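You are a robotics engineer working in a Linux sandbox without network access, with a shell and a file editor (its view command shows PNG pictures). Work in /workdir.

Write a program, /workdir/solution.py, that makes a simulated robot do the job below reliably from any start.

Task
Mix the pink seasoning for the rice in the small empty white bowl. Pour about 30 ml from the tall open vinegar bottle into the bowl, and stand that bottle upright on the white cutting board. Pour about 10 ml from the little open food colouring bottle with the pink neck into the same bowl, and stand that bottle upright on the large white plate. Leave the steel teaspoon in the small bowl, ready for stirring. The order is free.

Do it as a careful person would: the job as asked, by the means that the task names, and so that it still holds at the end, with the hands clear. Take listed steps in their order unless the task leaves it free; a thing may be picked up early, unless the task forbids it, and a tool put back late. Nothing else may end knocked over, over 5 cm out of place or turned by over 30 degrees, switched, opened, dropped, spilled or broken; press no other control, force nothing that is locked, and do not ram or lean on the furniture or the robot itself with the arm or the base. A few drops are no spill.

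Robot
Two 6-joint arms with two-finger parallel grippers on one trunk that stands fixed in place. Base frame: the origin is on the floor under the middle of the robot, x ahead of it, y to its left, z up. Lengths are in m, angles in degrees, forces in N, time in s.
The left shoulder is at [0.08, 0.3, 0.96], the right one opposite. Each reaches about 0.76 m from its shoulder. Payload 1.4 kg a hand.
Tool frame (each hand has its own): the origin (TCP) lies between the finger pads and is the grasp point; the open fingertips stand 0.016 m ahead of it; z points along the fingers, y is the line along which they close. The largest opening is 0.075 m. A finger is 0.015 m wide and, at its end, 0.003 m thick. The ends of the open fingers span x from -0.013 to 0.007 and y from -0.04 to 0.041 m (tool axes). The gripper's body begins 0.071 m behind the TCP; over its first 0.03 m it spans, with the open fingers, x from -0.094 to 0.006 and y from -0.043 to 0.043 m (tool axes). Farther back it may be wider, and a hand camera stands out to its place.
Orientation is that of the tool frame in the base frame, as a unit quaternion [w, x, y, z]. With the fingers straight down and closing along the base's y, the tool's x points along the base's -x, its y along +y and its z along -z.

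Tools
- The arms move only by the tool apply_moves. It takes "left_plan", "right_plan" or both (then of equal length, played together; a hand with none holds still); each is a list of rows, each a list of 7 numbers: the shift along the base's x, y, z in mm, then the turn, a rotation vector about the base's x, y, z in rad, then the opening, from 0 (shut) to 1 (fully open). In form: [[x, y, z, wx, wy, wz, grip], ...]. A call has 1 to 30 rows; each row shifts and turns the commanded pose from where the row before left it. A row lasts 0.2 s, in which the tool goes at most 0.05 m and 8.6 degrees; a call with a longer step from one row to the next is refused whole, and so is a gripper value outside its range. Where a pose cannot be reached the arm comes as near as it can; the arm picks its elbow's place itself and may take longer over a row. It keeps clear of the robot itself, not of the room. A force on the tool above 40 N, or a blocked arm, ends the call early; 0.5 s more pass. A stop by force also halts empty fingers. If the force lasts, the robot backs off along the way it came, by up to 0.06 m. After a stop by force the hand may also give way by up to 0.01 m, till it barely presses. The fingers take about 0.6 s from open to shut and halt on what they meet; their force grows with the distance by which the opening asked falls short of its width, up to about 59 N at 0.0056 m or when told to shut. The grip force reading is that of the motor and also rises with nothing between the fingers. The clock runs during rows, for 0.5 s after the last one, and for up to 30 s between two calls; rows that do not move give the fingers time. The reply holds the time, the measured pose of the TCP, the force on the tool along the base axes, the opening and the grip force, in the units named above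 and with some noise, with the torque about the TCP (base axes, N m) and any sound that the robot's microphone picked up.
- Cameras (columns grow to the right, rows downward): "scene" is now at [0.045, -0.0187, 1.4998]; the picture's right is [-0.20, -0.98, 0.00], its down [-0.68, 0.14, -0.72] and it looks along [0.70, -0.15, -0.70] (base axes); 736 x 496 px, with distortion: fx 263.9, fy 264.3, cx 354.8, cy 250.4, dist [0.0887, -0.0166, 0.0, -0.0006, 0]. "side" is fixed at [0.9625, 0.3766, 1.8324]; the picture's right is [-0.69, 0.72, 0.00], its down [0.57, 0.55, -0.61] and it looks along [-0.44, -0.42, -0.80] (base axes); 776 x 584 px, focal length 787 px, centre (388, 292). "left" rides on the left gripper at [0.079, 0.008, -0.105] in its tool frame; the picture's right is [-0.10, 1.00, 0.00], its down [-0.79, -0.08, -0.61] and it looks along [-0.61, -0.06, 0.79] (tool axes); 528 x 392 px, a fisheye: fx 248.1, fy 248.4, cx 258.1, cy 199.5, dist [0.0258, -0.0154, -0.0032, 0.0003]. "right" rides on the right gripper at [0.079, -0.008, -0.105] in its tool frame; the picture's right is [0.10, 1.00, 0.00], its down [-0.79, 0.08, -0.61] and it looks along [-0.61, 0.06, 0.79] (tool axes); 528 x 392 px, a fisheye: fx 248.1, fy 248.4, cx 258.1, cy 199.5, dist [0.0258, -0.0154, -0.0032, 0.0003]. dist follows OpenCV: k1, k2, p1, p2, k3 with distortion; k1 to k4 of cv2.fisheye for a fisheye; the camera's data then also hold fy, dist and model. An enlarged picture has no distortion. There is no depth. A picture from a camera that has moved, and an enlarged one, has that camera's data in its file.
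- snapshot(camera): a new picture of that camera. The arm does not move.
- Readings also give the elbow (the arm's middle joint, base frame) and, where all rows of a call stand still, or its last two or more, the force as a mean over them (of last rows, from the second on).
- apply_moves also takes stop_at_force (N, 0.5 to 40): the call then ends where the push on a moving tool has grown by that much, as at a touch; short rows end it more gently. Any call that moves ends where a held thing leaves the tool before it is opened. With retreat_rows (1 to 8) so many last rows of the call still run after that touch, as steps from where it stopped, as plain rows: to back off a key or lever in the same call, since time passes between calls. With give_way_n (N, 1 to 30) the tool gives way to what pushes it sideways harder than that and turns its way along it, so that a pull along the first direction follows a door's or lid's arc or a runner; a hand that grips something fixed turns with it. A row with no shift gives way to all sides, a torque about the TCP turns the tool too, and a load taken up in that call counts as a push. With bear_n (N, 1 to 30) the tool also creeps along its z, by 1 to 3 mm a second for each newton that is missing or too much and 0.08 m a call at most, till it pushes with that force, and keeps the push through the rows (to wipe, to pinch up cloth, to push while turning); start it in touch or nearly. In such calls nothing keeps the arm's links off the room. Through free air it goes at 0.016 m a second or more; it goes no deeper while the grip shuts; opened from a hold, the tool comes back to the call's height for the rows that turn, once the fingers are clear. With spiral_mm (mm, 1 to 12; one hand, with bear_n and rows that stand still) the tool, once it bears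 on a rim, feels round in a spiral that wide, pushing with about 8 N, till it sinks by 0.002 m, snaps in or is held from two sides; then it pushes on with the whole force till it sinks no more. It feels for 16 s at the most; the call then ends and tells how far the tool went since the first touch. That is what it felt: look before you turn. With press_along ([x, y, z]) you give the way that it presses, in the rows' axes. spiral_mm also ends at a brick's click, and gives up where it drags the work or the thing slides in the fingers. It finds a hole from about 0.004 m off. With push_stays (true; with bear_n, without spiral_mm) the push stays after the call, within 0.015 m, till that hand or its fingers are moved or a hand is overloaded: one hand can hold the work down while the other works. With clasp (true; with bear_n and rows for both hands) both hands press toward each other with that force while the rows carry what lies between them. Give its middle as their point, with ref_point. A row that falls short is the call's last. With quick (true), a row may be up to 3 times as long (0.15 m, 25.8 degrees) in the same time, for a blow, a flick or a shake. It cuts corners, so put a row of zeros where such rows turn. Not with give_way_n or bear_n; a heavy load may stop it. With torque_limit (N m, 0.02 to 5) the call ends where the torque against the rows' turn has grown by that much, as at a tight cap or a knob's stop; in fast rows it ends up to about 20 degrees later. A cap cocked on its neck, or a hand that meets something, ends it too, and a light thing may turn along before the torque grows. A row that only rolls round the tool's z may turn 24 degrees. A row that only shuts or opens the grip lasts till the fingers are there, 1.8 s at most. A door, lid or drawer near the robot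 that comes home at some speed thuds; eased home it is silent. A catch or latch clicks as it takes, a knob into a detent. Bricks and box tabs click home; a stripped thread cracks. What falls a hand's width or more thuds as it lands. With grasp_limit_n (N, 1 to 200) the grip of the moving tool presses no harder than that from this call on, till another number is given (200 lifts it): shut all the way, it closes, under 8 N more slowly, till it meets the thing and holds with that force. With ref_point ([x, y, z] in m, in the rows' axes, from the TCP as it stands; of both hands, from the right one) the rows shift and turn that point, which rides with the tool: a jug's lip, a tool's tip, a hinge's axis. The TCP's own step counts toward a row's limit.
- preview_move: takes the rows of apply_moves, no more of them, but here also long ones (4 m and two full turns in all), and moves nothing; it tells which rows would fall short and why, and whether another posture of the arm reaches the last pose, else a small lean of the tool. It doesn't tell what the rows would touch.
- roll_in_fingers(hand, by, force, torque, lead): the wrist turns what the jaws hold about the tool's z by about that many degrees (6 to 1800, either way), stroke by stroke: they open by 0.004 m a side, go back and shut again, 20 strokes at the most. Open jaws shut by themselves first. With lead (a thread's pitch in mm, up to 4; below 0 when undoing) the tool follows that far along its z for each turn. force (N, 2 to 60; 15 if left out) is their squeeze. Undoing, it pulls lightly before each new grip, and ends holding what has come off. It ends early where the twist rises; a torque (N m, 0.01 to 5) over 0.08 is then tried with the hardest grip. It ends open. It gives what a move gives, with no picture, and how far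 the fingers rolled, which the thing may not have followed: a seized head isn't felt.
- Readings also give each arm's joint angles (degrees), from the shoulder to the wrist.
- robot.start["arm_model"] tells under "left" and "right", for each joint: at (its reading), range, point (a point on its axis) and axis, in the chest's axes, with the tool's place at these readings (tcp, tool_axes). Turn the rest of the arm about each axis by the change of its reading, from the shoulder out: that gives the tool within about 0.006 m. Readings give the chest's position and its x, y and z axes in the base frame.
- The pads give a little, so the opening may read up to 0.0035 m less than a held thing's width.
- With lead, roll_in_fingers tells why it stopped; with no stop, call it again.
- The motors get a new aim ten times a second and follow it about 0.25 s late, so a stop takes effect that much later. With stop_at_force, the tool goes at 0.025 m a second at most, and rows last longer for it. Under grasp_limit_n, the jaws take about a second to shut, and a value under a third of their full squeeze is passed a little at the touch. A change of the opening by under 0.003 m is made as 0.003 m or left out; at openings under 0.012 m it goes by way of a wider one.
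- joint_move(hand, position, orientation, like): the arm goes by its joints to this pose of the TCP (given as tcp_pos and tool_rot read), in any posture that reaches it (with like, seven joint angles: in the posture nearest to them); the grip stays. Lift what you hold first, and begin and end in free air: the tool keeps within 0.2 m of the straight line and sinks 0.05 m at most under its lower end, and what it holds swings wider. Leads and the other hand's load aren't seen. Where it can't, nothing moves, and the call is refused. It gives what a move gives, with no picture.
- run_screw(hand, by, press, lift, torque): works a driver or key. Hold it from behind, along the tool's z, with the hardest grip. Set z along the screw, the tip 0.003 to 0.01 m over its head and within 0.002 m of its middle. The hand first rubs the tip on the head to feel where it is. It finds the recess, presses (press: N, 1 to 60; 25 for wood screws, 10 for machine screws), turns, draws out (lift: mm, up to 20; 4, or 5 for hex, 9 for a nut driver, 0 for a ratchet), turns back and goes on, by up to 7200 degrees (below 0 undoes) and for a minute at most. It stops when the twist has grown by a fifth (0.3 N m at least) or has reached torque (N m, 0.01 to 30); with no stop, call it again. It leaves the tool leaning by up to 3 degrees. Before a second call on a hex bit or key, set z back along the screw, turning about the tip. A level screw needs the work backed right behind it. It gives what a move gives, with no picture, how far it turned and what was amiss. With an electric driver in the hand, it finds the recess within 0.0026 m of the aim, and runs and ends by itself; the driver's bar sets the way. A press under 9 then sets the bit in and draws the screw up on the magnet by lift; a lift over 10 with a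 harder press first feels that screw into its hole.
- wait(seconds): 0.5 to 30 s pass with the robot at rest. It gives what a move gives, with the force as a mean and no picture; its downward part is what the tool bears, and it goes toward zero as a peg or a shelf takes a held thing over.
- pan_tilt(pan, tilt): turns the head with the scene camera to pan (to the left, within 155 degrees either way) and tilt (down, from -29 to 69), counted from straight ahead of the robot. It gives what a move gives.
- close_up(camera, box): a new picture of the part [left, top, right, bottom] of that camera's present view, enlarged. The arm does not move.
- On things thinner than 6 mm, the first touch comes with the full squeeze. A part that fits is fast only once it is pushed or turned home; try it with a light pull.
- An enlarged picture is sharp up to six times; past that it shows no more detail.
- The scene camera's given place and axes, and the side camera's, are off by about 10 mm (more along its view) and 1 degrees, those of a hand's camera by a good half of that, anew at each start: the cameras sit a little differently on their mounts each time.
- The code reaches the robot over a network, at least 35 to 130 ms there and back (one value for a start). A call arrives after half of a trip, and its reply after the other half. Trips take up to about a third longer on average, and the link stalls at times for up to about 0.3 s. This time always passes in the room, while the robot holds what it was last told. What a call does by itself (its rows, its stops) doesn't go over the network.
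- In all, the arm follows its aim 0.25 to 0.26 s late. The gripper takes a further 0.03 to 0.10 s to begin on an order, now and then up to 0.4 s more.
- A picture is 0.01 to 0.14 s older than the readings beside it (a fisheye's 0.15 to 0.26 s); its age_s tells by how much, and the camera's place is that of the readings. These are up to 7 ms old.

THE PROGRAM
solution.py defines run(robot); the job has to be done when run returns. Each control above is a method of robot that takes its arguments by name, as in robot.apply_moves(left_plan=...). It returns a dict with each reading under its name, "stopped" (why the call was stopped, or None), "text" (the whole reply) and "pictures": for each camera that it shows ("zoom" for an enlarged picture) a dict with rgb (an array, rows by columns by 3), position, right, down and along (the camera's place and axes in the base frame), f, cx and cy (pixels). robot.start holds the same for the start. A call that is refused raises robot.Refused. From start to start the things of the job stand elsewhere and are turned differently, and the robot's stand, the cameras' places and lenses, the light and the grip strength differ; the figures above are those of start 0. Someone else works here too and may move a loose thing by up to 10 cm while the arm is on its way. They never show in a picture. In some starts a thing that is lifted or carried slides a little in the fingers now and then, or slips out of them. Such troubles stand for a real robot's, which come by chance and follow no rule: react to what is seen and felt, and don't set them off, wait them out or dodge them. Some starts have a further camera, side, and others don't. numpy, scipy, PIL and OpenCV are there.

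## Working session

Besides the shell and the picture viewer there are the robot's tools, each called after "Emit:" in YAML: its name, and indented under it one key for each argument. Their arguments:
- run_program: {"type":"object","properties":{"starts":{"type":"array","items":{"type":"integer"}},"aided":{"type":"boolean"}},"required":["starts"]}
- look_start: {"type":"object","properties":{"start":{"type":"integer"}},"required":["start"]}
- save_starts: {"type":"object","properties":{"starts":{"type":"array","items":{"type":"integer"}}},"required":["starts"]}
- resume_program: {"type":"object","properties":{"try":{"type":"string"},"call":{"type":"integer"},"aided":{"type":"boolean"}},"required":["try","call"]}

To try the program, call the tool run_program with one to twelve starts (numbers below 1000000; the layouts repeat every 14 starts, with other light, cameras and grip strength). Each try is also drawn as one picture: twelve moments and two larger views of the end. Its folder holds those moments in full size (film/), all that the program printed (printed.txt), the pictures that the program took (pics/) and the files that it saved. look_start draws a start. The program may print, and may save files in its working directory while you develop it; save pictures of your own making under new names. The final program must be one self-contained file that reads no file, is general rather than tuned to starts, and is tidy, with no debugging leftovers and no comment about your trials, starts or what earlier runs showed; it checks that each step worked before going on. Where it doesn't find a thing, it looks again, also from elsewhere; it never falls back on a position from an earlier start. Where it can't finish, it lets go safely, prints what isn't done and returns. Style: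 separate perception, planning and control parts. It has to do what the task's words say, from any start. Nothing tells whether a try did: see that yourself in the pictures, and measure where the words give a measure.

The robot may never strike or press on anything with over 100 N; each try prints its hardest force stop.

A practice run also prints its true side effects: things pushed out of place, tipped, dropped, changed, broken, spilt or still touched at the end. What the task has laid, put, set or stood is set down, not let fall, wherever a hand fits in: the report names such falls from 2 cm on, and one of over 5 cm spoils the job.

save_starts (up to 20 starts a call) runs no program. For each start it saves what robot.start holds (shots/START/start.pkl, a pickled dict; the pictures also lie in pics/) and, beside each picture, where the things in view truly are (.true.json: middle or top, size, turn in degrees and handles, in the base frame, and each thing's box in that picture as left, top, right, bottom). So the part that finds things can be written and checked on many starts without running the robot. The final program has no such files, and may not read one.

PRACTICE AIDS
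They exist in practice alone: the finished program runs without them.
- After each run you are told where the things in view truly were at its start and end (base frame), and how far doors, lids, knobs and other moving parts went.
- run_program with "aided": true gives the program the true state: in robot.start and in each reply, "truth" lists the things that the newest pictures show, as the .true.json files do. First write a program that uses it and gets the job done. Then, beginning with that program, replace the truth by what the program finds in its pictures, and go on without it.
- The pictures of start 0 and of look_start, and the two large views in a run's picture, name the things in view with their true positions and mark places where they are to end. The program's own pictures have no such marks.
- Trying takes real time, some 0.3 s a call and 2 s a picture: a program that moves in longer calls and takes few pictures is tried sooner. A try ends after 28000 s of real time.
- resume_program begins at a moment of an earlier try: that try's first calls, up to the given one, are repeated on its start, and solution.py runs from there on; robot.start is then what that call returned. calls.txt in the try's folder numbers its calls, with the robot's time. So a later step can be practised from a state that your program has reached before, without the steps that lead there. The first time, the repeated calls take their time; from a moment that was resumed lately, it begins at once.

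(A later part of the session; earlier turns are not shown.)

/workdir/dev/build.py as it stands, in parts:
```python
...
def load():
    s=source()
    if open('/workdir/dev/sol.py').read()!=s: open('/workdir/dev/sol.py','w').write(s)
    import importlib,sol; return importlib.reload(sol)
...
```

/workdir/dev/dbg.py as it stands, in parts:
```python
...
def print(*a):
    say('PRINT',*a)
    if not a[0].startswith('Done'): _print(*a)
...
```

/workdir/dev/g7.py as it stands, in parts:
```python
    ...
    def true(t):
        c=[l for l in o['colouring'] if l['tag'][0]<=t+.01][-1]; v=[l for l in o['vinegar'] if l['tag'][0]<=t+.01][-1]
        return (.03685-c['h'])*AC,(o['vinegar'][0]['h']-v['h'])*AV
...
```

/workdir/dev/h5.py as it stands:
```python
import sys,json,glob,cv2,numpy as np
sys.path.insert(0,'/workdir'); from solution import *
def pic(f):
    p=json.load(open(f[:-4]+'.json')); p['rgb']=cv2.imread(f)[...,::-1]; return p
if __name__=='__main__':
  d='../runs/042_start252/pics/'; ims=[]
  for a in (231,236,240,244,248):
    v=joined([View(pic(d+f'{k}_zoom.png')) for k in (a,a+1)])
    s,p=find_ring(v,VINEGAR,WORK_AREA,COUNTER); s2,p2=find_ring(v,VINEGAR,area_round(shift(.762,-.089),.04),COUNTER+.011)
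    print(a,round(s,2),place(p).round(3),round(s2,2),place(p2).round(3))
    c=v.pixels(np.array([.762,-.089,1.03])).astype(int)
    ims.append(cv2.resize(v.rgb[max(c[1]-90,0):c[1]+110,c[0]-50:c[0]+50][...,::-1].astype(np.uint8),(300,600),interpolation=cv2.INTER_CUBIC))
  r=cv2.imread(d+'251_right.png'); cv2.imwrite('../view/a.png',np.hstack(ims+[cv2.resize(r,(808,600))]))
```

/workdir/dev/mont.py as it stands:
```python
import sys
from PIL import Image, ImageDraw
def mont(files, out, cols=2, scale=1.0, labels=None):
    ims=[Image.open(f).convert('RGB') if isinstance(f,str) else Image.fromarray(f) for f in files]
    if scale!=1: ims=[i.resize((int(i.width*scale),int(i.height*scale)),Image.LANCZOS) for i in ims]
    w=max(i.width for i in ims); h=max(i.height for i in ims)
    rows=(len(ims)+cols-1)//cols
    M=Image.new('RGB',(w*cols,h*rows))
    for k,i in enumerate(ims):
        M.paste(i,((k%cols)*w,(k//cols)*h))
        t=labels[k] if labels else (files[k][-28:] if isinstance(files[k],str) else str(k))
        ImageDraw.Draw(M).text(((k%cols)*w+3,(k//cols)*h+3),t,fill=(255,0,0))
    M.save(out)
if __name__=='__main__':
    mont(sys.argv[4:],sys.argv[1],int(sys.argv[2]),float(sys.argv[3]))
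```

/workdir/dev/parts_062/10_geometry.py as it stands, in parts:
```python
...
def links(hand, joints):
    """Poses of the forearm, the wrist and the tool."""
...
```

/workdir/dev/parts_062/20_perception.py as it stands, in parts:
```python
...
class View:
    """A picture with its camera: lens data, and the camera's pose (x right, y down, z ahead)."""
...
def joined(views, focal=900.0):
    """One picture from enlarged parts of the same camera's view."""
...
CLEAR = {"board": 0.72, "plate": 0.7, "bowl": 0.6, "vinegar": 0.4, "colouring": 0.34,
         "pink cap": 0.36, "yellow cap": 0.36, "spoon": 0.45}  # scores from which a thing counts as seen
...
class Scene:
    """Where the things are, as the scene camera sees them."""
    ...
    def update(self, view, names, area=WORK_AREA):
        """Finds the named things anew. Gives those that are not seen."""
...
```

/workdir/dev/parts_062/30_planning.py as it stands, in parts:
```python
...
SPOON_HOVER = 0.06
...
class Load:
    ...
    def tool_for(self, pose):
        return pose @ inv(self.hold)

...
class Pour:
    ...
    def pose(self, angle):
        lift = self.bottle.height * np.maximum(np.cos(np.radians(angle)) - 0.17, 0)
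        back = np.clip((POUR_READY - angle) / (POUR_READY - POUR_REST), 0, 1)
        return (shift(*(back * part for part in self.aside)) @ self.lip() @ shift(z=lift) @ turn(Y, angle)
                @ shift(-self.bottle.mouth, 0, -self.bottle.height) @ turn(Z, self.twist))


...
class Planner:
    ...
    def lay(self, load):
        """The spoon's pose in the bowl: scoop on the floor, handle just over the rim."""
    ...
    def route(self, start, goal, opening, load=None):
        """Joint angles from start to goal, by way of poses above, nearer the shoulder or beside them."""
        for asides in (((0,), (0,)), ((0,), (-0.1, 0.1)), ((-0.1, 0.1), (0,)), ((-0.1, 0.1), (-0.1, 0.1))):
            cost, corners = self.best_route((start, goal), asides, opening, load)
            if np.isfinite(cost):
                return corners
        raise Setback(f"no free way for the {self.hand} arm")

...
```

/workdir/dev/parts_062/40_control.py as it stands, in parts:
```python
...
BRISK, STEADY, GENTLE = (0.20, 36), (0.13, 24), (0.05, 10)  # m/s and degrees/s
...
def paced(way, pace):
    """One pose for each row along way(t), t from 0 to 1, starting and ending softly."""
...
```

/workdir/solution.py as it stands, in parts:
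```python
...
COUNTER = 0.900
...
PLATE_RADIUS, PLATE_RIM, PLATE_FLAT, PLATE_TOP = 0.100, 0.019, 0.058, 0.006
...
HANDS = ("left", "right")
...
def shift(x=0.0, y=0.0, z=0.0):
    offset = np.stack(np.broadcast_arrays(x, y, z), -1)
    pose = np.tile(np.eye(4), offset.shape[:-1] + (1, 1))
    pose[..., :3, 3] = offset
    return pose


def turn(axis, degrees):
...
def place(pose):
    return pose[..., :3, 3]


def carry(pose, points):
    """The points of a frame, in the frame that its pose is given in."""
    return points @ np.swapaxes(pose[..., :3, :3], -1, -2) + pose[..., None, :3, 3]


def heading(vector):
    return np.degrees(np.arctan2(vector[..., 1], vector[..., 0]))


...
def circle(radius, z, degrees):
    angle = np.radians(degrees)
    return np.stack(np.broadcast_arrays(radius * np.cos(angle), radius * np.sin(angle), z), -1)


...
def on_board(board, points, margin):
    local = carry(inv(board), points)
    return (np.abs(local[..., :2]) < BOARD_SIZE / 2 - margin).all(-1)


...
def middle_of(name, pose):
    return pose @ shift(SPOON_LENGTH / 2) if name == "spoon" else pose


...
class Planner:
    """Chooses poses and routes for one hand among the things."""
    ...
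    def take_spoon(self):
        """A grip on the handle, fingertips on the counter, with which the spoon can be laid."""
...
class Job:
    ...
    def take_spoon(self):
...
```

```bash
cd /workdir/dev; ls ../shots | head -40 | tr '\n' ' '; ls ../shots/0 ../shots/0/pics; python3 -c "
import json,glob
f=glob.glob('../shots/0/pics/*scene.true.json')[0]; print(json.load(open(f)))" | cut -c1-1500; nproc
```

```text
0 1 10 100 101 102 103 104 105 106 107 108 109 11 110 111 112 113 114 115 116 117 118 119 12 120 121 122 123 124 125 126 127 128 129 13 130 131 132 133 ../shots/0:
pics
start.pkl

../shots/0/pics:
000_left.json
000_left.png
000_left.true.json
000_right.json
000_right.png
000_right.true.json
000_scene.json
000_scene.png
000_scene.true.json
000_side.json
000_side.png
000_side.true.json
{'time_s': 0.0, 'things': [{'name': 'rice vinegar bottle', 'centre': [0.629, -0.229, 0.999], 'size': [0.058, 0.058, 0.198], 'yaw': -92.0, 'tilt': 0, 'foot_top_z': [0.9, 1.098], 'box': [368, 202, 390, 262]}, {'name': 'small rice bowl', 'centre': [0.502, -0.042, 0.93], 'size': [0.118, 0.115, 0.061], 'yaw': 126.0, 'tilt': 0, 'foot_top_z': [0.9, 0.961], 'box': [301, 266, 346, 306]}, {'name': 'board', 'top': [0.815, -0.02, 0.911], 'size': [0.35, 0.234], 'yaw': -88.0}, {'name': 'food colouring bottle', 'centre': [0.62, -0.039, 0.943], 'size': [0.032, 0.032, 0.086], 'yaw': -17.0, 'tilt': 0, 'foot_top_z': [0.9, 0.986], 'box': [312, 245, 325, 269]}, {'name': 'serving plate', 'top': [0.57, 0.22, 0.906], 'size': [0.117, 0.117], 'yaw': -90.0}, {'name': 'teaspoon', 'centre': [0.452, -0.214, 0.907], 'size': [0.14, 0.029, 0.014], 'yaw': -162.0, 'tilt': 0, 'foot_top_z': [0.9, 0.914], 'handles': [[0.47, -0.208, 0.907]], 'box': [374, 283, 407, 319]}, {'name': 'vinegar cap', 'centre': [0.55, -0.4, 0.908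], 'size': [0.032, 0.032, 0.016], 'yaw': -90.0, 'tilt': 0, 'foot_top_z': [0.9, 0.916]}, {'name': 'serving plate', 'centre': [0.57, 0.22, 0.91], 'size': [0.2, 0.197, 0.02], 'yaw': -90.0, 'tilt': 0, 'foot_top_z': [0.9, 0.92], 'box': [182, 262, 264, 322]}, {'name': 'right unit drawer', 'centre': [0.627, -0.3, 0.78], 'handles': [[0.382, -0.3, 0.797]], 'moves': 'slides', 'axis': [-1.0, 0.0, 0.0], 'now': 0.0, 'shut_open': [0.0, 0.475], 'box': [333, 308, 497, 355]}, {'name': 'colouring cap', 'centre': [
2
```

```bash
cd /workdir/dev; cat > l5.py <<'E'
from h5 import *
import solution as S, time
rng=np.random.default_rng(1)
N={'small rice bowl':'bowl','teaspoon':'spoon','vinegar cap':'yellow cap','colouring cap':'pink cap'}
res=[]
t0=time.time()
for st in range(14):
    T=json.load(open(f'../shots/{st}/pics/000_scene.true.json'))['things']; th={}
    for t in T:
        n=t['name']
        if n in N and 'centre' in t: th[N[n]]=shift(*t['centre'][:2],COUNTER)@turn(Z,t['yaw'])
        if n=='board': th['board']=shift(*t['top'][:2],COUNTER)@turn(Z,t['yaw']+90)
        if n=='serving plate' and 'top' in t: th['plate']=shift(*t['top'][:2],COUNTER)
        if n=='teaspoon': h=np.array(t['handles'][0])-t['centre']
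    th['spoon']=shift(*place(th['spoon']))@turn(Z,heading(h))@shift(-0.07)
    th['colouring']=shift(z=PLATE_TOP)@th['plate']; th['vinegar']=shift(0.75,-0.12,0.911)
    base=th['spoon']
    for k in range(5):
        while True:
            d=circle(rng.uniform(0.05,0.1),0,rng.uniform(0,360)) if k else np.zeros(3)
            sp=shift(*d)@base; pts=carry(sp,place(shift(np.linspace(0,.14,8))))
            ok=(norm(pts[:,:2]-place(th['bowl'])[:2],axis=1)>0.074).all() and (norm(pts[:,:2]-place(th['plate'])[:2],axis=1)>0.115).all() and not on_board(th['board'],pts,-0.01).any() and pts[:,0].min()>0.36
            if ok or not k: break
        th['spoon']=sp; row=[]
        for play in (0,0.004):
            S.FINGER_PLAY=play
            o=[Planner(h,lambda x:x,th,np.array([0.045,0,1.5])).take_spoon() for h in HANDS]
            c,L=min(o,key=lambda x:x[0]); row+= [c, L.opening if L else 0]
        res.append(row)
        if row[2]>5 or row[3]!=0.036: print(st,k,place(middle_of('spoon',sp)).round(3),np.round(row,3),flush=True)
r=np.array(res); print(len(r),np.isinf(r[:,0]).sum(),np.isinf(r[:,2]).sum(),np.median(r,0),time.time()-t0)
E
timeout 560 python3 l5.py
```

```text
11 1 [0.432 0.089 0.9  ] [5.744 0.036 6.531 0.024]
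11 3 [0.46  0.022 0.9  ] [4.968 0.036 5.397 0.036]
13 2 [ 0.445 -0.046  0.9  ] [7.029 0.024 8.972 0.036]
13 4 [ 0.436 -0.058  0.9  ] [4.522 0.036 5.551 0.036]
70 0 0 [2.26270699 0.036      2.32078987 0.036     ] 74.64650678634644
```

Emit:
run_program:
  starts: [309,310,311,312,313,314,315,316,317,318,319,320]
  aided: false

```text
start 309: the program ran to its end; ended at 368 s after 235 calls; force stops 0; side effects: none; picture: runs/062_start309/film.png
truly, at the start (base frame, m): rice vinegar bottle middle [0.526, -0.28, 0.999], turned 117.0 degrees; small rice bowl middle [0.552, -0.116, 0.93], turned 173.0 degrees; board top [0.765, -0.07, 0.911], turned -88.0 degrees; food colouring bottle middle [0.42, 0.016, 0.943], turned 169.0 degrees; serving plate top [0.435, 0.205, 0.906], turned 89.0 degrees; teaspoon middle [0.379, -0.257, 0.907], turned 92.0 degrees; serving plate middle [0.435, 0.205, 0.91], turned 89.0 degrees; vinegar cap middle [0.5, -0.45, 0.908], turned -90.0 degrees; right unit drawer middle [0.577, -0.35, 0.78], slid to 0.0 (shut 0.0, open 0.475); colouring cap middle [0.6, 0.28, 0.908], turned -90.0 degrees; left middle cupboard door middle [0.379, 0.574, 0.51], turned to 0.0 degrees (shut 0.0, open 108.0)
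truly, at the end (base frame, m): rice vinegar bottle middle [0.715, -0.162, 1.01], turned 109.0 degrees; small rice bowl middle [0.552, -0.116, 0.93], turned 173.0 degrees; board top [0.765, -0.07, 0.911], turned -89.0 degrees; food colouring bottle middle [0.435, 0.214, 0.949], turned 177.0 degrees; serving plate top [0.435, 0.205, 0.906], turned 89.0 degrees; teaspoon middle [0.59, -0.104, 0.951], turned -178.0 degrees; vinegar cap middle [0.5, -0.45, 0.908], turned -90.0 degrees
truly, parts that move: right unit drawer slides from 0 (shut) to 475 (open) mm: 0 at the start, 0 to 0 on the way, 0 at the end; left middle cupboard door turns from 0 (shut) to 108 (open) degrees: 0 at the start, 0 to 0 on the way, 0 at the end; lunch box catch turns from 0 (shut) to 100 (open) degrees: 0 at the start, 0 to 0 on the way, 0 at the end
Done: 9.3 of 10 ml colouring poured
Done: colouring bottle on the plate
Done: 28.5 of 30 ml vinegar poured
Done: vinegar bottle on the board
Done: spoon in the bowl

start 310: the program ran to its end; ended at 446 s after 282 calls; force stops 0; side effects: none; picture: runs/062_start310/film.png
truly, at the start (base frame, m): rice vinegar bottle middle [0.568, -0.224, 0.999], turned -75.0 degrees; small rice bowl middle [0.529, -0.008, 0.93], turned -125.0 degrees; board top [0.765, 0.03, 0.911], turned -88.0 degrees; food colouring bottle middle [0.482, 0.126, 0.943], turned 71.0 degrees; serving plate top [0.52, 0.27, 0.906], turned -90.0 degrees; teaspoon middle [0.372, 0.066, 0.907], turned -75.0 degrees; serving plate middle [0.52, 0.27, 0.91], turned -90.0 degrees; vinegar cap middle [0.5, -0.35, 0.908], turned -90.0 degrees; right unit drawer middle [0.577, -0.25, 0.78], slid to 0.0 (shut 0.0, open 0.475); colouring cap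 middle [0.6, 0.38, 0.908], turned -90.0 degrees; right middle cupboard door middle [0.379, 0.226, 0.51], turned to 0.0 degrees (shut 0.0, open 108.0)
truly, at the end (base frame, m): rice vinegar bottle middle [0.699, -0.09, 1.01], turned -55.0 degrees; small rice bowl middle [0.529, -0.008, 0.93], turned -125.0 degrees; board top [0.765, 0.03, 0.911], turned -89.0 degrees; food colouring bottle middle [0.527, 0.267, 0.949], turned 100.0 degrees; serving plate top [0.52, 0.27, 0.906], turned -90.0 degrees; teaspoon middle [0.552, 0.021, 0.95], turned -123.0 degrees
truly, parts that move: right unit drawer slides from 0 (shut) to 475 (open) mm: 0 at the start, 0 to 0 on the way, 0 at the end; right middle cupboard door turns from 0 (shut) to 108 (open) degrees: 0 at the start, 0 to 0 on the way, 0 at the end; lunch box catch turns from 0 (shut) to 100 (open) degrees: 0 at the start, 0 to 0 on the way, 0 at the end; lunch box lid turns from 0 (shut) to 105 (open) degrees: -0 at the start, -0 to -0 on the way, -0 at the end
Trying again: the right arm has stopped in row 6 (right hand): the held thing left the tool; the commanded pose is now the measured one
Done: 9.5 of 10 ml colouring poured
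Done: colouring bottle on the plate
Done: 30.1 of 30 ml vinegar poured
Done: vinegar bottle on the board
Done: spoon in the bowl

start 311: the program ran to its end; ended at 394 s after 242 calls; force stops 0; side effects: none; picture: runs/062_start311/film.png
truly, at the start (base frame, m): rice vinegar bottle middle [0.547, -0.33, 0.999], turned -12.0 degrees; small rice bowl middle [0.524, -0.128, 0.93], turned 158.0 degrees; board top [0.765, -0.02, 0.911], turned -88.0 degrees; food colouring bottle middle [0.546, 0.04, 0.943], turned -7.0 degrees; serving plate top [0.445, 0.232, 0.906], turned 112.0 degrees; teaspoon middle [0.418, -0.164, 0.907], turned -89.0 degrees; serving plate middle [0.445, 0.232, 0.91], turned 112.0 degrees; vinegar cap middle [0.5, -0.4, 0.908], turned -90.0 degrees; right unit drawer middle [0.577, -0.3, 0.78], slid to 0.0 (shut 0.0, open 0.475); colouring cap middle [0.6, 0.33, 0.908], turned -90.0 degrees; right middle cupboard door middle [0.379, 0.176, 0.51], turned to 0.0 degrees (shut 0.0, open 108.0)
truly, at the end (base frame, m): rice vinegar bottle middle [0.716, -0.122, 1.01], turned 25.0 degrees; small rice bowl middle [0.524, -0.128, 0.93], turned 158.0 degrees; board top [0.765, -0.02, 0.911], turned -89.0 degrees; food colouring bottle middle [0.442, 0.227, 0.949], turned 23.0 degrees; serving plate top [0.445, 0.232, 0.906], turned 112.0 degrees; teaspoon middle [0.565, -0.121, 0.952], turned -172.0 degrees; vinegar cap middle [0.5, -0.4, 0.908], turned -90.0 degrees
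truly, parts that move: right unit drawer slides from 0 (shut) to 475 (open) mm: 0 at the start, 0 to 0 on the way, 0 at the end; right middle cupboard door turns from 0 (shut) to 108 (open) degrees: 0 at the start, 0 to 0 on the way, 0 at the end; lunch box catch turns from 0 (shut) to 100 (open) degrees: 0 at the start, 0 to 0 on the way, 0 at the end
Done: 9.7 of 10 ml colouring poured
Done: colouring bottle on the plate
Done: 31.0 of 30 ml vinegar poured
Done: vinegar bottle on the board
Done: spoon in the bowl

start 312: the program ran to its end; ended at 753 s after 489 calls; force stops 0; side effects: teaspoon on the floor; teaspoon was dropped, not set down; picture: runs/062_start312/film.png
truly, at the start (base frame, m): rice vinegar bottle middle [0.692, -0.32, 0.999], turned 90.0 degrees; small rice bowl middle [0.57, -0.035, 0.93], turned 4.0 degrees; board top [0.815, -0.02, 0.911], turned -88.0 degrees; food colouring bottle middle [0.425, 0.054, 0.943], turned 75.0 degrees; serving plate top [0.487, 0.273, 0.906], turned -20.0 degrees; teaspoon middle [0.507, -0.195, 0.907], turned -1.0 degrees; serving plate middle [0.487, 0.273, 0.91], turned -20.0 degrees; vinegar cap middle [0.55, -0.4, 0.908], turned -90.0 degrees; right unit drawer middle [0.627, -0.3, 0.78], slid to 0.0 (shut 0.0, open 0.475); colouring cap middle [0.65, 0.33, 0.908], turned -90.0 degrees; right middle cupboard door middle [0.429, 0.176, 0.51], turned to 0.0 degrees (shut 0.0, open 108.0)
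truly, at the end (base frame, m): rice vinegar bottle middle [0.74, -0.135, 1.01], turned 115.0 degrees; small rice bowl middle [0.57, -0.035, 0.93], turned 4.0 degrees; board top [0.815, -0.02, 0.911], turned -88.0 degrees; food colouring bottle middle [0.493, 0.273, 0.949], turned 104.0 degrees; serving plate top [0.487, 0.273, 0.906], turned -20.0 degrees; teaspoon middle [0.108, -0.241, 0.007], turned 38.0 degrees
truly, parts that move: right unit drawer slides from 0 (shut) to 475 (open) mm: 0 at the start, 0 to 0 on the way, 0 at the end; right middle cupboard door turns from 0 (shut) to 108 (open) degrees: 0 at the start, 0 to 0 on the way, 0 at the end; lunch box catch turns from 0 (shut) to 100 (open) degrees: 0 at the start, 0 to 0 on the way, 0 at the end; lunch box lid turns from 0 (shut) to 105 (open) degrees: -0 at the start, -0 to -0 on the way, -0 at the end
Trying again: the vinegar is not quite where it was expected
Trying again: the right arm has stopped in row 9 (right hand): the held thing left the tool; the commanded pose is now the measured one
Trying again: not found: spoon
Trying again: the spoon is not quite where it was expected
Trying again: not found: spoon
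Trying again: not found: spoon
Trying again: not found: spoon
Trying again: not found: spoon
Trying again: not found: spoon
Trying again: not found: spoon
Trying again: the spoon is not quite where it was expected
Trying again: the spoon is not quite where it was expected
Trying again: the spoon is not quite where it was expected
Giving up on the step add_spoon
Done: 8.2 of 10 ml colouring poured
Done: colouring bottle on the plate
Done: 34.4 of 30 ml vinegar poured
Done: vinegar bottle on the board
NOT done: spoon in the bowl

start 313: the program ran to its end; ended at 396 s after 245 calls; force stops 0; side effects: none; picture: runs/062_start313/film.png
truly, at the start (base frame, m): rice vinegar bottle middle [0.44, -0.271, 0.999], turned 11.0 degrees; small rice bowl middle [0.537, -0.008, 0.93], turned -87.0 degrees; board top [0.765, 0.03, 0.911], turned -88.0 degrees; food colouring bottle middle [0.579, 0.129, 0.943], turned 61.0 degrees; serving plate top [0.52, 0.27, 0.906], turned -90.0 degrees; teaspoon middle [0.393, -0.082, 0.907], turned -143.0 degrees; vinegar cap middle [0.5, -0.35, 0.908], turned -90.0 degrees; serving plate middle [0.52, 0.27, 0.91], turned -90.0 degrees; right unit drawer middle [0.577, -0.25, 0.78], slid to 0.0 (shut 0.0, open 0.475); colouring cap middle [0.6, 0.38, 0.908], turned -90.0 degrees; right middle cupboard door middle [0.379, 0.226, 0.51], turned to 0.0 degrees (shut 0.0, open 108.0)
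truly, at the end (base frame, m): rice vinegar bottle middle [0.699, -0.066, 1.01], turned 35.0 degrees; small rice bowl middle [0.537, -0.008, 0.93], turned -87.0 degrees; board top [0.765, 0.03, 0.911], turned -88.0 degrees; food colouring bottle middle [0.527, 0.272, 0.949], turned 66.0 degrees; serving plate top [0.52, 0.27, 0.906], turned -90.0 degrees; teaspoon middle [0.569, 0.01, 0.95], turned -149.0 degrees
truly, parts that move: right unit drawer slides from 0 (shut) to 475 (open) mm: 0 at the start, 0 to 0 on the way, 0 at the end; right middle cupboard door turns from 0 (shut) to 108 (open) degrees: 0 at the start, 0 to 0 on the way, 0 at the end; lunch box catch turns from 0 (shut) to 100 (open) degrees: 0 at the start, 0 to 0 on the way, 0 at the end
Trying again: the colouring is not quite where it was expected
Done: 8.9 of 10 ml colouring poured
Done: colouring bottle on the plate
Done: 31.7 of 30 ml vinegar poured
Done: vinegar bottle on the board
Done: spoon in the bowl

start 314: the program ran to its end; ended at 383 s after 244 calls; force stops 0; side effects: none; picture: runs/062_start314/film.png
truly, at the start (base frame, m): rice vinegar bottle middle [0.582, -0.207, 0.999], turned -82.0 degrees; small rice bowl middle [0.521, -0.063, 0.93], turned 21.0 degrees; board top [0.765, 0.03, 0.911], turned -88.0 degrees; food colouring bottle middle [0.563, 0.077, 0.943], turned -152.0 degrees; serving plate top [0.428, 0.366, 0.906], turned 75.0 degrees; teaspoon middle [0.385, 0.074, 0.907], turned 97.0 degrees; vinegar cap middle [0.5, -0.35, 0.908], turned -90.0 degrees; serving plate middle [0.428, 0.366, 0.91], turned 75.0 degrees; right unit drawer middle [0.577, -0.25, 0.78], slid to 0.0 (shut 0.0, open 0.475); colouring cap middle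 [0.6, 0.38, 0.908], turned -90.0 degrees
truly, at the end (base frame, m): rice vinegar bottle middle [0.715, -0.087, 1.01], turned -68.0 degrees; small rice bowl middle [0.521, -0.063, 0.93], turned 21.0 degrees; board top [0.765, 0.03, 0.911], turned -88.0 degrees; food colouring bottle middle [0.435, 0.364, 0.949], turned -107.0 degrees; serving plate top [0.428, 0.366, 0.906], turned 75.0 degrees; teaspoon middle [0.552, -0.093, 0.953], turned 144.0 degrees; serving plate middle [0.428, 0.366, 0.91], turned 75.0 degrees; vinegar cap middle [0.5, -0.35, 0.908], turned -90.0 degrees
truly, parts that move: right unit drawer slides from 0 (shut) to 475 (open) mm: 0 at the start, 0 to 0 on the way, 0 at the end; lunch box catch turns from 0 (shut) to 100 (open) degrees: 0 at the start, 0 to 0 on the way, 0 at the end; lunch box lid turns from 0 (shut) to 105 (open) degrees: -0 at the start, -0 to -0 on the way, -0 at the end; right middle cupboard door turns from 0 (shut) to 108 (open) degrees: 0 at the start, 0 to 0 on the way, 0 at the end
Done: 9.8 of 10 ml colouring poured
Done: colouring bottle on the plate
Done: 30.1 of 30 ml vinegar poured
Done: vinegar bottle on the board
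Done: spoon in the bowl

start 315: the program ran to its end; ended at 462 s after 272 calls; force stops 0; side effects: none; picture: runs/062_start315/film.png
truly, at the start (base frame, m): rice vinegar bottle middle [0.687, -0.268, 0.999], turned 53.0 degrees; small rice bowl middle [0.563, -0.138, 0.93], turned 70.0 degrees; board top [0.815, -0.02, 0.911], turned -88.0 degrees; food colouring bottle middle [0.648, 0.002, 0.943], turned -78.0 degrees; serving plate top [0.488, 0.258, 0.906], turned 174.0 degrees; teaspoon middle [0.414, -0.032, 0.907], turned -98.0 degrees; serving plate middle [0.488, 0.258, 0.91], turned 174.0 degrees; vinegar cap middle [0.55, -0.4, 0.908], turned -90.0 degrees; right unit drawer middle [0.627, -0.3, 0.78], slid to 0.0 (shut 0.0, open 0.475); colouring cap middle [0.65, 0.33, 0.908], turned -90.0 degrees; right middle cupboard door middle [0.429, 0.176, 0.51], turned to 0.0 degrees (shut 0.0, open 108.0)
truly, at the end (base frame, m): rice vinegar bottle middle [0.746, 0.1, 1.01], turned 93.0 degrees; small rice bowl middle [0.563, -0.138, 0.93], turned 70.0 degrees; board top [0.815, -0.02, 0.911], turned -89.0 degrees; food colouring bottle middle [0.482, 0.241, 0.949], turned -47.0 degrees; serving plate top [0.488, 0.258, 0.906], turned 174.0 degrees; teaspoon middle [0.595, -0.118, 0.951], turned -146.0 degrees; vinegar cap middle [0.55, -0.4, 0.908], turned -90.0 degrees
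truly, parts that move: right unit drawer slides from 0 (shut) to 475 (open) mm: 0 at the start, 0 to 0 on the way, 0 at the end; right middle cupboard door turns from 0 (shut) to 108 (open) degrees: 0 at the start, 0 to 0 on the way, 0 at the end; lunch box catch turns from 0 (shut) to 100 (open) degrees: 0 at the start, 0 to 0 on the way, 0 at the end; lunch box lid turns from 0 (shut) to 105 (open) degrees: -0 at the start, -0 to -0 on the way, -0 at the end
Done: 9.5 of 10 ml colouring poured
Done: colouring bottle on the plate
Done: 32.0 of 30 ml vinegar poured
Done: vinegar bottle on the board
Done: spoon in the bowl

start 316: the program ran to its end; ended at 456 s after 277 calls; force stops 0; side effects: none; picture: runs/062_start316/film.png
truly, at the start (base frame, m): rice vinegar bottle middle [0.44, -0.178, 0.999], turned -157.0 degrees; small rice bowl middle [0.524, -0.049, 0.93], turned 66.0 degrees; board top [0.765, 0.03, 0.911], turned -88.0 degrees; food colouring bottle middle [0.584, 0.116, 0.943], turned 26.0 degrees; serving plate top [0.468, 0.379, 0.906], turned -95.0 degrees; teaspoon middle [0.41, -0.05, 0.907], turned -90.0 degrees; vinegar cap middle [0.5, -0.35, 0.908], turned -90.0 degrees; serving plate middle [0.468, 0.379, 0.91], turned -95.0 degrees; right unit drawer middle [0.577, -0.25, 0.78], slid to 0.0 (shut 0.0, open 0.475); colouring cap middle [0.6, 0.38, 0.908], turned -90.0 degrees; right middle cupboard door middle [0.379, 0.226, 0.51], turned to 0.0 degrees (shut 0.0, open 108.0)
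truly, at the end (base frame, m): rice vinegar bottle middle [0.713, 0.089, 1.01], turned -131.0 degrees; small rice bowl middle [0.524, -0.049, 0.93], turned 66.0 degrees; board top [0.765, 0.03, 0.911], turned -89.0 degrees; food colouring bottle middle [0.477, 0.381, 0.949], turned 52.0 degrees; serving plate top [0.468, 0.379, 0.906], turned -95.0 degrees; teaspoon middle [0.559, -0.021, 0.953], turned -142.0 degrees; serving plate middle [0.468, 0.379, 0.91], turned -95.0 degrees
truly, parts that move: right unit drawer slides from 0 (shut) to 475 (open) mm: 0 at the start, 0 to 0 on the way, 0 at the end; right middle cupboard door turns from 0 (shut) to 108 (open) degrees: 0 at the start, 0 to 0 on the way, 0 at the end
Trying again: the fingers have missed the spoon
Done: 8.7 of 10 ml colouring poured
Done: colouring bottle on the plate
Done: 35.1 of 30 ml vinegar poured
Done: vinegar bottle on the board
Done: spoon in the bowl

start 317: the program ran to its end; ended at 355 s after 231 calls; force stops 0; side effects: none; picture: runs/062_start317/film.png
truly, at the start (base frame, m): rice vinegar bottle middle [0.558, -0.1, 0.999], turned 16.0 degrees; small rice bowl middle [0.519, 0.055, 0.93], turned 121.0 degrees; board top [0.765, 0.03, 0.911], turned -88.0 degrees; food colouring bottle middle [0.391, 0.064, 0.943], turned -163.0 degrees; serving plate top [0.52, 0.27, 0.906], turned -90.0 degrees; teaspoon middle [0.418, -0.108, 0.907], turned 81.0 degrees; serving plate middle [0.52, 0.27, 0.91], turned -90.0 degrees; vinegar cap middle [0.5, -0.35, 0.908], turned -90.0 degrees; right unit drawer middle [0.577, -0.25, 0.78], slid to 0.0 (shut 0.0, open 0.475); colouring cap middle [0.6, 0.38, 0.908], turned -90.0 degrees; right middle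 cupboard door middle [0.379, 0.226, 0.51], turned to 0.0 degrees (shut 0.0, open 108.0)
truly, at the end (base frame, m): rice vinegar bottle middle [0.703, -0.049, 1.01], turned -15.0 degrees; small rice bowl middle [0.519, 0.055, 0.93], turned 121.0 degrees; board top [0.765, 0.03, 0.911], turned -88.0 degrees; food colouring bottle middle [0.525, 0.271, 0.949], turned -146.0 degrees; serving plate top [0.52, 0.27, 0.906], turned -90.0 degrees; teaspoon middle [0.529, 0.022, 0.95], turned 109.0 degrees
truly, parts that move: right unit drawer slides from 0 (shut) to 475 (open) mm: 0 at the start, 0 to 0 on the way, 0 at the end; right middle cupboard door turns from 0 (shut) to 108 (open) degrees: 0 at the start, 0 to 0 on the way, 0 at the end
Done: 10.3 of 10 ml colouring poured
Done: colouring bottle on the plate
Done: 31.3 of 30 ml vinegar poured
Done: vinegar bottle on the board
Done: spoon in the bowl

start 318: the program ran to its end; ended at 655 s after 444 calls; force stops 0; side effects: none; picture: runs/062_start318/film.png
truly, at the start (base frame, m): rice vinegar bottle middle [0.528, -0.256, 0.999], turned -111.0 degrees; small rice bowl middle [0.6, -0.107, 0.93], turned 179.0 degrees; board top [0.815, -0.02, 0.911], turned -88.0 degrees; food colouring bottle middle [0.512, 0.001, 0.943], turned 116.0 degrees; serving plate top [0.464, 0.208, 0.906], turned -1.0 degrees; teaspoon middle [0.441, -0.05, 0.907], turned 101.0 degrees; serving plate middle [0.464, 0.208, 0.91], turned -1.0 degrees; vinegar cap middle [0.55, -0.4, 0.908], turned -90.0 degrees; right unit drawer middle [0.627, -0.3, 0.78], slid to 0.0 (shut 0.0, open 0.475); colouring cap middle [0.65, 0.33, 0.908], turned -90.0 degrees; right middle cupboard door middle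 [0.429, 0.176, 0.51], turned to 0.0 degrees (shut 0.0, open 108.0)
truly, at the end (base frame, m): rice vinegar bottle middle [0.734, -0.154, 1.01], turned -81.0 degrees; small rice bowl middle [0.6, -0.107, 0.93], turned 179.0 degrees; board top [0.815, -0.02, 0.911], turned -88.0 degrees; food colouring bottle middle [0.457, 0.188, 0.949], turned 154.0 degrees; serving plate top [0.464, 0.208, 0.906], turned -1.0 degrees; teaspoon middle [0.634, -0.103, 0.949], turned 171.0 degrees
truly, parts that move: right unit drawer slides from 0 (shut) to 475 (open) mm: 0 at the start, 0 to 0 on the way, 0 at the end; right middle cupboard door turns from 0 (shut) to 108 (open) degrees: 0 at the start, 0 to 0 on the way, 0 at the end; lunch box catch turns from 0 (shut) to 100 (open) degrees: 0 at the start, 0 to 0 on the way, 0 at the end
Trying again: not found: board
Trying again: not found: board
Trying again: not found: board
Trying again: not found: board
Trying again: not found: board
Done: 10.5 of 10 ml colouring poured
Done: colouring bottle on the plate
Done: 30.6 of 30 ml vinegar poured
Done: vinegar bottle on the board
Done: spoon in the bowl

start 319: the program ran to its end; ended at 385 s after 233 calls; force stops 0; side effects: none; picture: runs/062_start319/film.png
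truly, at the start (base frame, m): rice vinegar bottle middle [0.574, -0.292, 0.999], turned 67.0 degrees; small rice bowl middle [0.528, 0.059, 0.93], turned 39.0 degrees; board top [0.765, 0.08, 0.911], turned -88.0 degrees; food colouring bottle middle [0.383, 0.19, 0.943], turned -17.0 degrees; serving plate top [0.52, 0.32, 0.906], turned -90.0 degrees; teaspoon middle [0.39, 0.041, 0.907], turned 111.0 degrees; vinegar cap middle [0.5, -0.3, 0.908], turned -90.0 degrees; serving plate middle [0.52, 0.32, 0.91], turned -90.0 degrees; right unit drawer middle [0.577, -0.2, 0.78], slid to 0.0 (shut 0.0, open 0.475); colouring cap middle [0.6, 0.43, 0.908], turned -90.0 degrees; right middle cupboard door middle [0.379, 0.276, 0.51], turned to 0.0 degrees (shut 0.0, open 108.0)
truly, at the end (base frame, m): rice vinegar bottle middle [0.707, 0.019, 1.01], turned 127.0 degrees; small rice bowl middle [0.528, 0.059, 0.93], turned 39.0 degrees; board top [0.765, 0.08, 0.911], turned -88.0 degrees; food colouring bottle middle [0.53, 0.328, 0.949], turned 6.0 degrees; serving plate top [0.52, 0.32, 0.906], turned -90.0 degrees; teaspoon middle [0.557, 0.033, 0.951], turned 145.0 degrees
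truly, parts that move: right unit drawer slides from 0 (shut) to 475 (open) mm: 0 at the start, 0 to 0 on the way, 0 at the end; right middle cupboard door turns from 0 (shut) to 108 (open) degrees: 0 at the start, 0 to 0 on the way, 0 at the end; lunch box catch turns from 0 (shut) to 100 (open) degrees: 0 at the start, 0 to 0 on the way, 0 at the end; lunch box lid turns from 0 (shut) to 105 (open) degrees: -0 at the start, -0 to -0 on the way, -0 at the end
Done: 9.8 of 10 ml colouring poured
Done: colouring bottle on the plate
Done: 34.7 of 30 ml vinegar poured
Done: vinegar bottle on the board
Done: spoon in the bowl

start 320: the program ran to its end; ended at 390 s after 238 calls; force stops 0; side effects: none; picture: runs/062_start320/film.png
truly, at the start (base frame, m): rice vinegar bottle middle [0.55, -0.15, 0.999], turned 102.0 degrees; small rice bowl middle [0.595, -0.03, 0.93], turned 105.0 degrees; board top [0.815, -0.02, 0.911], turned -88.0 degrees; food colouring bottle middle [0.473, 0.054, 0.943], turned 7.0 degrees; serving plate top [0.487, 0.229, 0.906], turned -104.0 degrees; teaspoon middle [0.409, -0.114, 0.907], turned 89.0 degrees; serving plate middle [0.487, 0.229, 0.91], turned -104.0 degrees; vinegar cap middle [0.55, -0.4, 0.908], turned -90.0 degrees; right unit drawer middle [0.627, -0.3, 0.78], slid to 0.0 (shut 0.0, open 0.475); colouring cap middle [0.65, 0.33, 0.908], turned -90.0 degrees; right middle cupboard door middle [0.429, 0.176, 0.51], turned to 0.0 degrees (shut 0.0, open 108.0)
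truly, at the end (base frame, m): rice vinegar bottle middle [0.757, -0.122, 1.01], turned 73.0 degrees; small rice bowl middle [0.595, -0.03, 0.93], turned 106.0 degrees; board top [0.815, -0.02, 0.911], turned -89.0 degrees; food colouring bottle middle [0.499, 0.226, 0.949], turned 30.0 degrees; serving plate top [0.487, 0.229, 0.906], turned -104.0 degrees; teaspoon middle [0.605, -0.069, 0.951], turned 96.0 degrees
truly, parts that move: right unit drawer slides from 0 (shut) to 475 (open) mm: 0 at the start, 0 to 0 on the way, 0 at the end; right middle cupboard door turns from 0 (shut) to 108 (open) degrees: 0 at the start, 0 to 0 on the way, 0 at the end; lunch box catch turns from 0 (shut) to 100 (open) degrees: 0 at the start, 0 to 0 on the way, 0 at the end
Done: 9.4 of 10 ml colouring poured
Done: colouring bottle on the plate
Done: 34.0 of 30 ml vinegar poured
Done: vinegar bottle on the board
Done: spoon in the bowl
```

View /workdir/runs/062_start312/film.png

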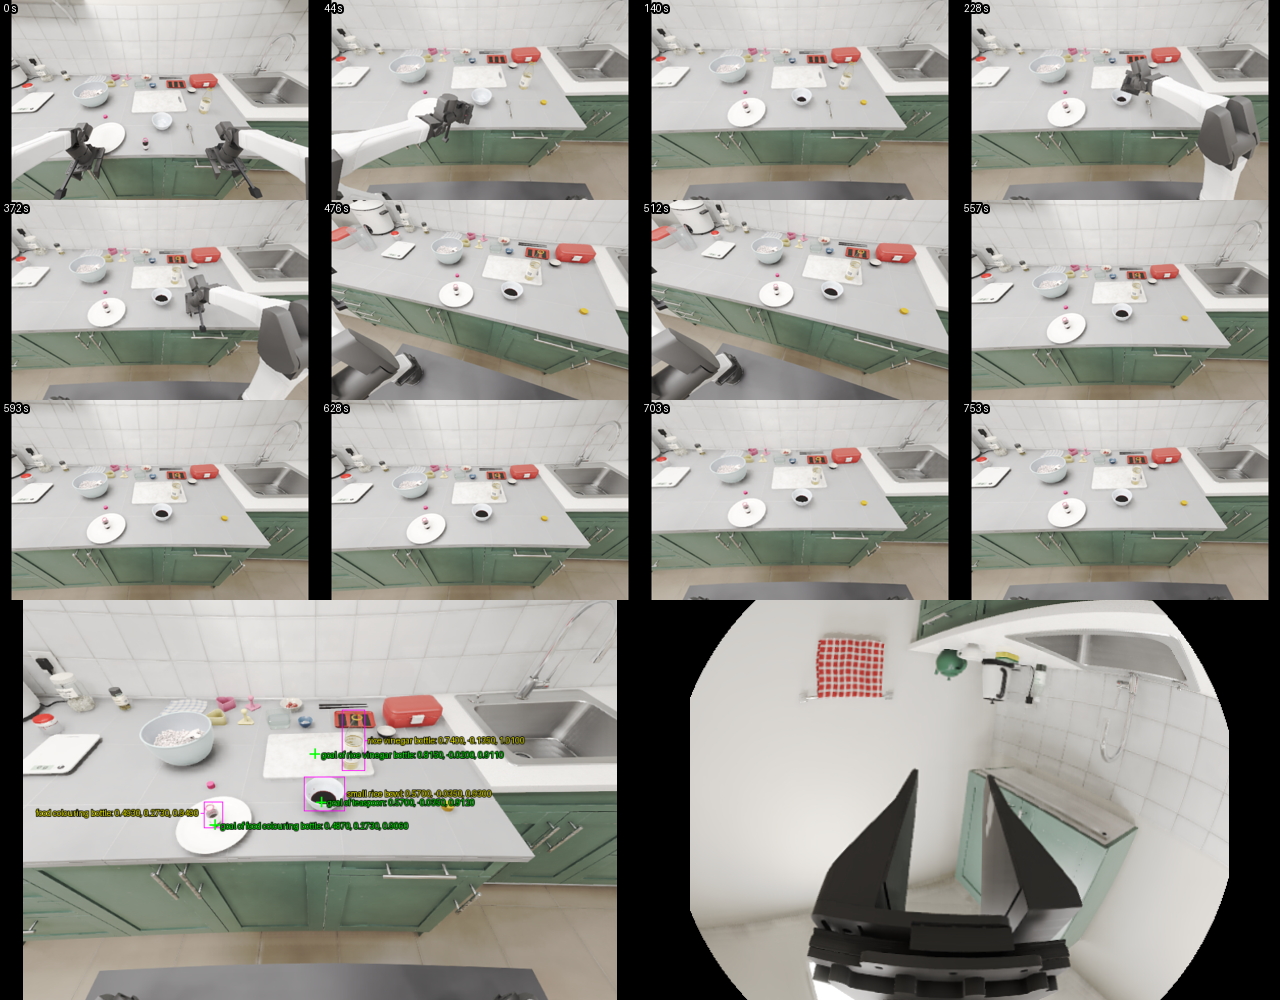

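```bash
cd /workdir; sed -n '205,275p' runs/062_start312/calls.txt | cut -c1-120 | tr '\n' ';'; ls runs/062_start312/pics | grep png | sed -n '60,110p' | tr '\n' ' '; ls runs/062_start312 runs/062_start312/film
```

```text
205 312.0 s close_up;206 312.1 s snapshot;207 316.8 s apply_moves;208 317.7 s apply_moves;209 317.8 s close_up;210 317.9 s snapshot;211 320.5 s apply_moves;212 321.4 s apply_moves;213 322.4 s apply_moves;214 324.4 s apply_moves;215 324.4 s snapshot;216 326.2 s apply_moves;217 328.4 s apply_moves;218 333.0 s apply_moves;219 333.1 s close_up;220 333.1 s close_up;221 338.9 s close_up;222 339.0 s close_up;223 339.1 s close_up;224 339.1 s close_up;225 344.8 s close_up;226 344.9 s close_up;227 344.9 s close_up;228 351.7 s apply_moves;229 356.0 s apply_moves;230 356.7 s apply_moves;231 357.7 s apply_moves;232 358.7 s apply_moves;233 358.7 s close_up;234 360.7 s apply_moves;235 361.7 s apply_moves;236 363.6 s apply_moves;237 365.6 s apply_moves;238 366.6 s apply_moves;239 366.7 s close_up;240 368.6 s apply_moves;241 369.6 s apply_moves;242 371.6 s apply_moves;243 372.5 s apply_moves;244 373.5 s apply_moves;245 374.7 s apply_moves;246 375.7 s wait;247 378.5 s apply_moves;248 381.2 s apply_moves;249 382.3 s wait;250 386.3 s apply_moves;251 386.3 s close_up;252 386.4 s close_up;253 392.0 s close_up;254 392.1 s close_up;255 392.1 s close_up;256 399.2 s pan_tilt;257 399.2 s snapshot;258 399.3 s close_up;259 399.4 s close_up;260 404.0 s pan_tilt;261 404.0 s snapshot;262 404.1 s close_up;263 404.2 s close_up;264 408.7 s pan_tilt;265 408.8 s snapshot;266 408.8 s close_up;267 408.9 s close_up;268 413.2 s pan_tilt;269 413.3 s snapshot;270 413.3 s close_up;271 413.4 s close_up;272 420.3 s apply_moves;273 420.3 s snapshot;274 424.8 s apply_moves;275 424.9 s close_up;151_zoom.png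 153_zoom.png 157_right.png 163_right.png 164_zoom.png 167_zoom.png 170_right.png 174_zoom.png 176_zoom.png 177_right.png 180_zoom.png 183_zoom.png 184_right.png 187_zoom.png 189_zoom.png 190_right.png 194_zoom.png 195_right.png 198_zoom.png 200_zoom.png 201_right.png 205_zoom.png 207_zoom.png 208_right.png 211_zoom.png 214_zoom.png 215_right.png 218_zoom.png 219_right.png 223_zoom.png 225_zoom.png 226_right.png 229_zoom.png 231_zoom.png 232_right.png 237_zoom.png 238_right.png 241_zoom.png 242_right.png 247_right.png 252_zoom.png 253_zoom.png 254_zoom.png 255_zoom.png 256_zoom.png 257_zoom.png 258_zoom.png 259_zoom.png 260_zoom.png 267_zoom.png 273_zoom.png runs/062_start312:
calls.txt
film
film.png
pics
printed.txt
solution.py

runs/062_start312/film:
00_0s.png
01_44s.png
02_140s.png
03_228s.png
04_372s.png
05_476s.png
06_512s.png
07_557s.png
08_593s.png
09_628s.png
10_703s.png
11_753s.png
```

```bash
cd /workdir/dev; ls ../runs/062_start312/pics | grep png | sed -n '108,125p' | tr '\n' ' '; cat > l6.py <<'E'
from h5 import *
from mont import mont
np.set_printoptions(precision=3,suppress=True)
d='../runs/062_start312/pics/'
ov=joined([View(pic(d+f'{k}_zoom.png')) for k in (258,259)])
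sc=Scene(None); print(sc.update(ov,list(CLEAR)))
print({n:(place(p).round(3)[:2],round(heading(p[:3,0]))) for n,p in sc.things.items()})
P=Planner('right',lambda x:x,sc.things,place(ov.pose))
c,L=P.take_spoon(); c2,pose=P.lay(L); print(c,c2,place(inv(L.hold)),heading(pose[:3,0]))
a=shift(z=SPOON_HOVER)@L.tool_for(sc.things['spoon']); b=shift(z=SPOON_HOVER)@L.tool_for(pose)
co=P.route(a,b,0.01,L); print(co)
def way(t):
    joints = [np.interp(t, np.linspace(0, 1, len(co)), column) for column in co.T]
    return links('right', np.stack(joints, -1))[2]
for i,t in enumerate(paced(way,STEADY)):
    s=t@L.hold; print(i+1,place(s),place(s@shift(.14)))
mont([d+f'{k}_zoom.png' for k in (267,273)],'../view/a.png',2,1.0)
E
python3 l6.py
```

```text
260_zoom.png 267_zoom.png 273_zoom.png 286_zoom.png 287_zoom.png 288_zoom.png 290_zoom.png 291_zoom.png 293_scene.png 294_zoom.png 295_zoom.png 297_scene.png 298_zoom.png 299_zoom.png 301_scene.png 302_zoom.png 303_zoom.png 305_scene.png ['board', 'vinegar', 'spoon']
{'plate': (array([0.486, 0.268]), 8), 'bowl': (array([ 0.575, -0.043]), -1), 'colouring': (array([0.499, 0.273]), 0), 'pink cap': (array([0.643, 0.323]), 0), 'yellow cap': (array([ 0.745, -0.137]), 0)}Traceback (most recent call last):
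  File "/workdir/dev/l6.py", line 9, in <module>
    c,L=P.take_spoon(); c2,pose=P.lay(L); print(c,c2,place(inv(L.hold)),heading(pose[:3,0]))
        ~~~~~~~~~~~~^^
  File "/workdir/solution.py", line 1180, in take_spoon
    tools = shift(z=np.array([0, 0.03, SPOON_HOVER])) @ (self.things["spoon"] @ grips)[:, None]
                                                         ~~~~~~~~~~~^^^^^^^^^
KeyError: 'spoon'
```

View /workdir/view/a.png

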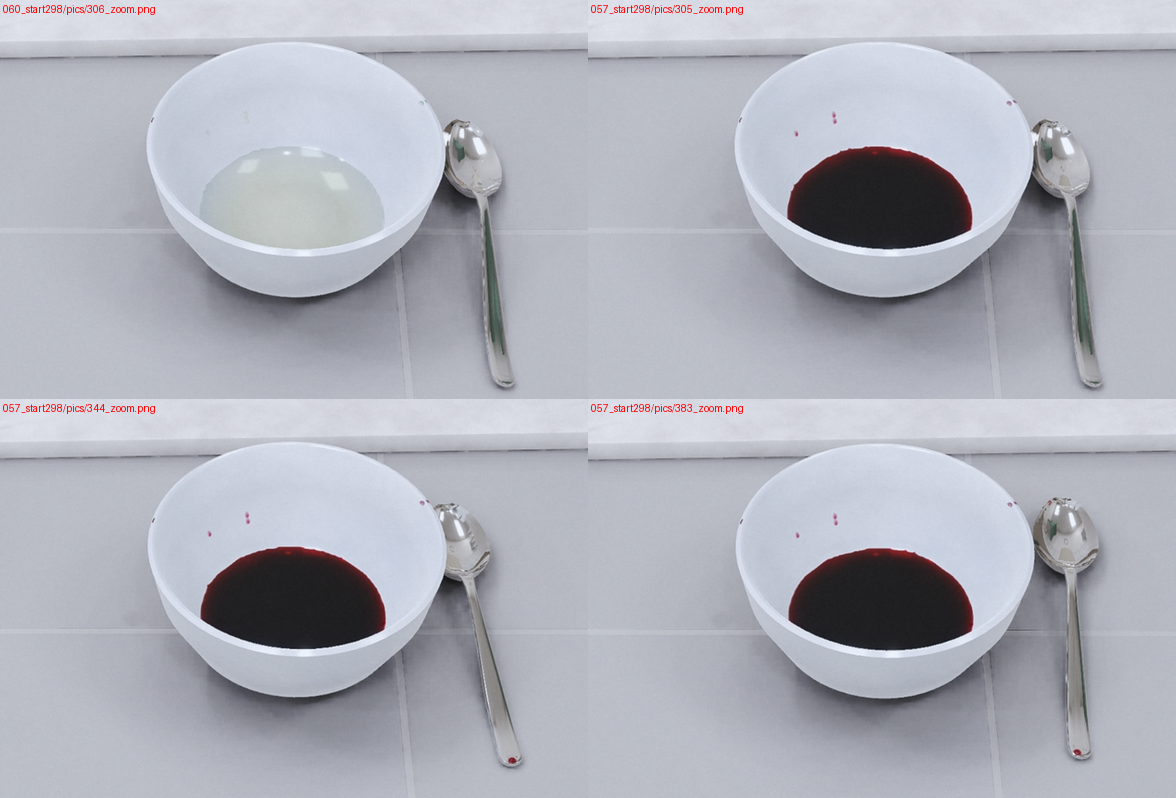

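```bash
cd /workdir/dev; sed -i 's/(258,259)/(259,260)/' l6.py; python3 l6.py
```

```text
[]
{'board': (array([ 0.822, -0.027]), 2), 'plate': (array([0.486, 0.268]), 8), 'bowl': (array([ 0.575, -0.042]), 6), 'vinegar': (array([ 0.753, -0.143]), 0), 'colouring': (array([0.493, 0.27 ]), 0), 'pink cap': (array([0.643, 0.323]), 0), 'yellow cap': (array([ 0.555, -0.415]), 0), 'spoon': (array([ 0.582, -0.208]), 180)}
2.809579864697011 2.3483640468135123 [ 0.113 -0.     0.014] 142.5
[[13.972 16.489 88.581 47.637 -6.509 12.39 ]
 [14.316  0.659 88.54  63.543 -6.666 12.698]
 [19.84  19.385 61.612 66.535 22.549 90.556]
 [22.083 34.698 57.85  54.225 21.332 92.588]]
1 [ 0.579 -0.209  0.963] [ 0.439 -0.209  0.963]
2 [ 0.572 -0.21   0.973] [ 0.432 -0.21   0.973]
3 [ 0.558 -0.213  0.988] [ 0.418 -0.213  0.988]
4 [ 0.541 -0.217  1.007] [ 0.401 -0.217  1.007]
5 [ 0.523 -0.221  1.024] [ 0.383 -0.221  1.024]
6 [ 0.504 -0.225  1.04 ] [ 0.364 -0.225  1.04 ]
7 [ 0.507 -0.219  1.042] [ 0.367 -0.212  1.042]
8 [ 0.511 -0.212  1.043] [ 0.371 -0.198  1.045]
9 [ 0.514 -0.205  1.045] [ 0.376 -0.184  1.049]
10 [ 0.517 -0.198  1.046] [ 0.38  -0.171  1.053]
11 [ 0.519 -0.191  1.047] [ 0.384 -0.157  1.058]
12 [ 0.521 -0.183  1.047] [ 0.388 -0.144  1.063]
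13 [ 0.523 -0.175  1.048] [ 0.392 -0.131  1.068]
14 [ 0.525 -0.168  1.048] [ 0.396 -0.118  1.074]
15 [ 0.526 -0.16   1.048] [ 0.401 -0.106  1.081]
16 [ 0.526 -0.151  1.048] [ 0.405 -0.094  1.088]
17 [ 0.526 -0.143  1.048] [ 0.409 -0.082  1.095]
18 [ 0.526 -0.134  1.048] [ 0.414 -0.071  1.102]
19 [ 0.526 -0.125  1.048] [ 0.418 -0.06   1.109]
20 [ 0.525 -0.116  1.048] [ 0.422 -0.05   1.117]
21 [ 0.523 -0.107  1.048] [ 0.427 -0.041  1.125]
22 [ 0.522 -0.097  1.048] [ 0.431 -0.032  1.132]
23 [ 0.52  -0.087  1.047] [ 0.436 -0.023  1.139]
24 [ 0.537 -0.078  1.031] [ 0.453 -0.013  1.123]
25 [ 0.552 -0.068  1.014] [ 0.469 -0.004  1.106]
26 [ 0.567 -0.058  0.996] [0.483 0.006 1.088]
27 [ 0.578 -0.05   0.98 ] [0.495 0.014 1.072]
28 [ 0.585 -0.046  0.971] [0.501 0.019 1.063]
29 [ 0.587 -0.044  0.968] [0.503 0.02  1.06 ]
```

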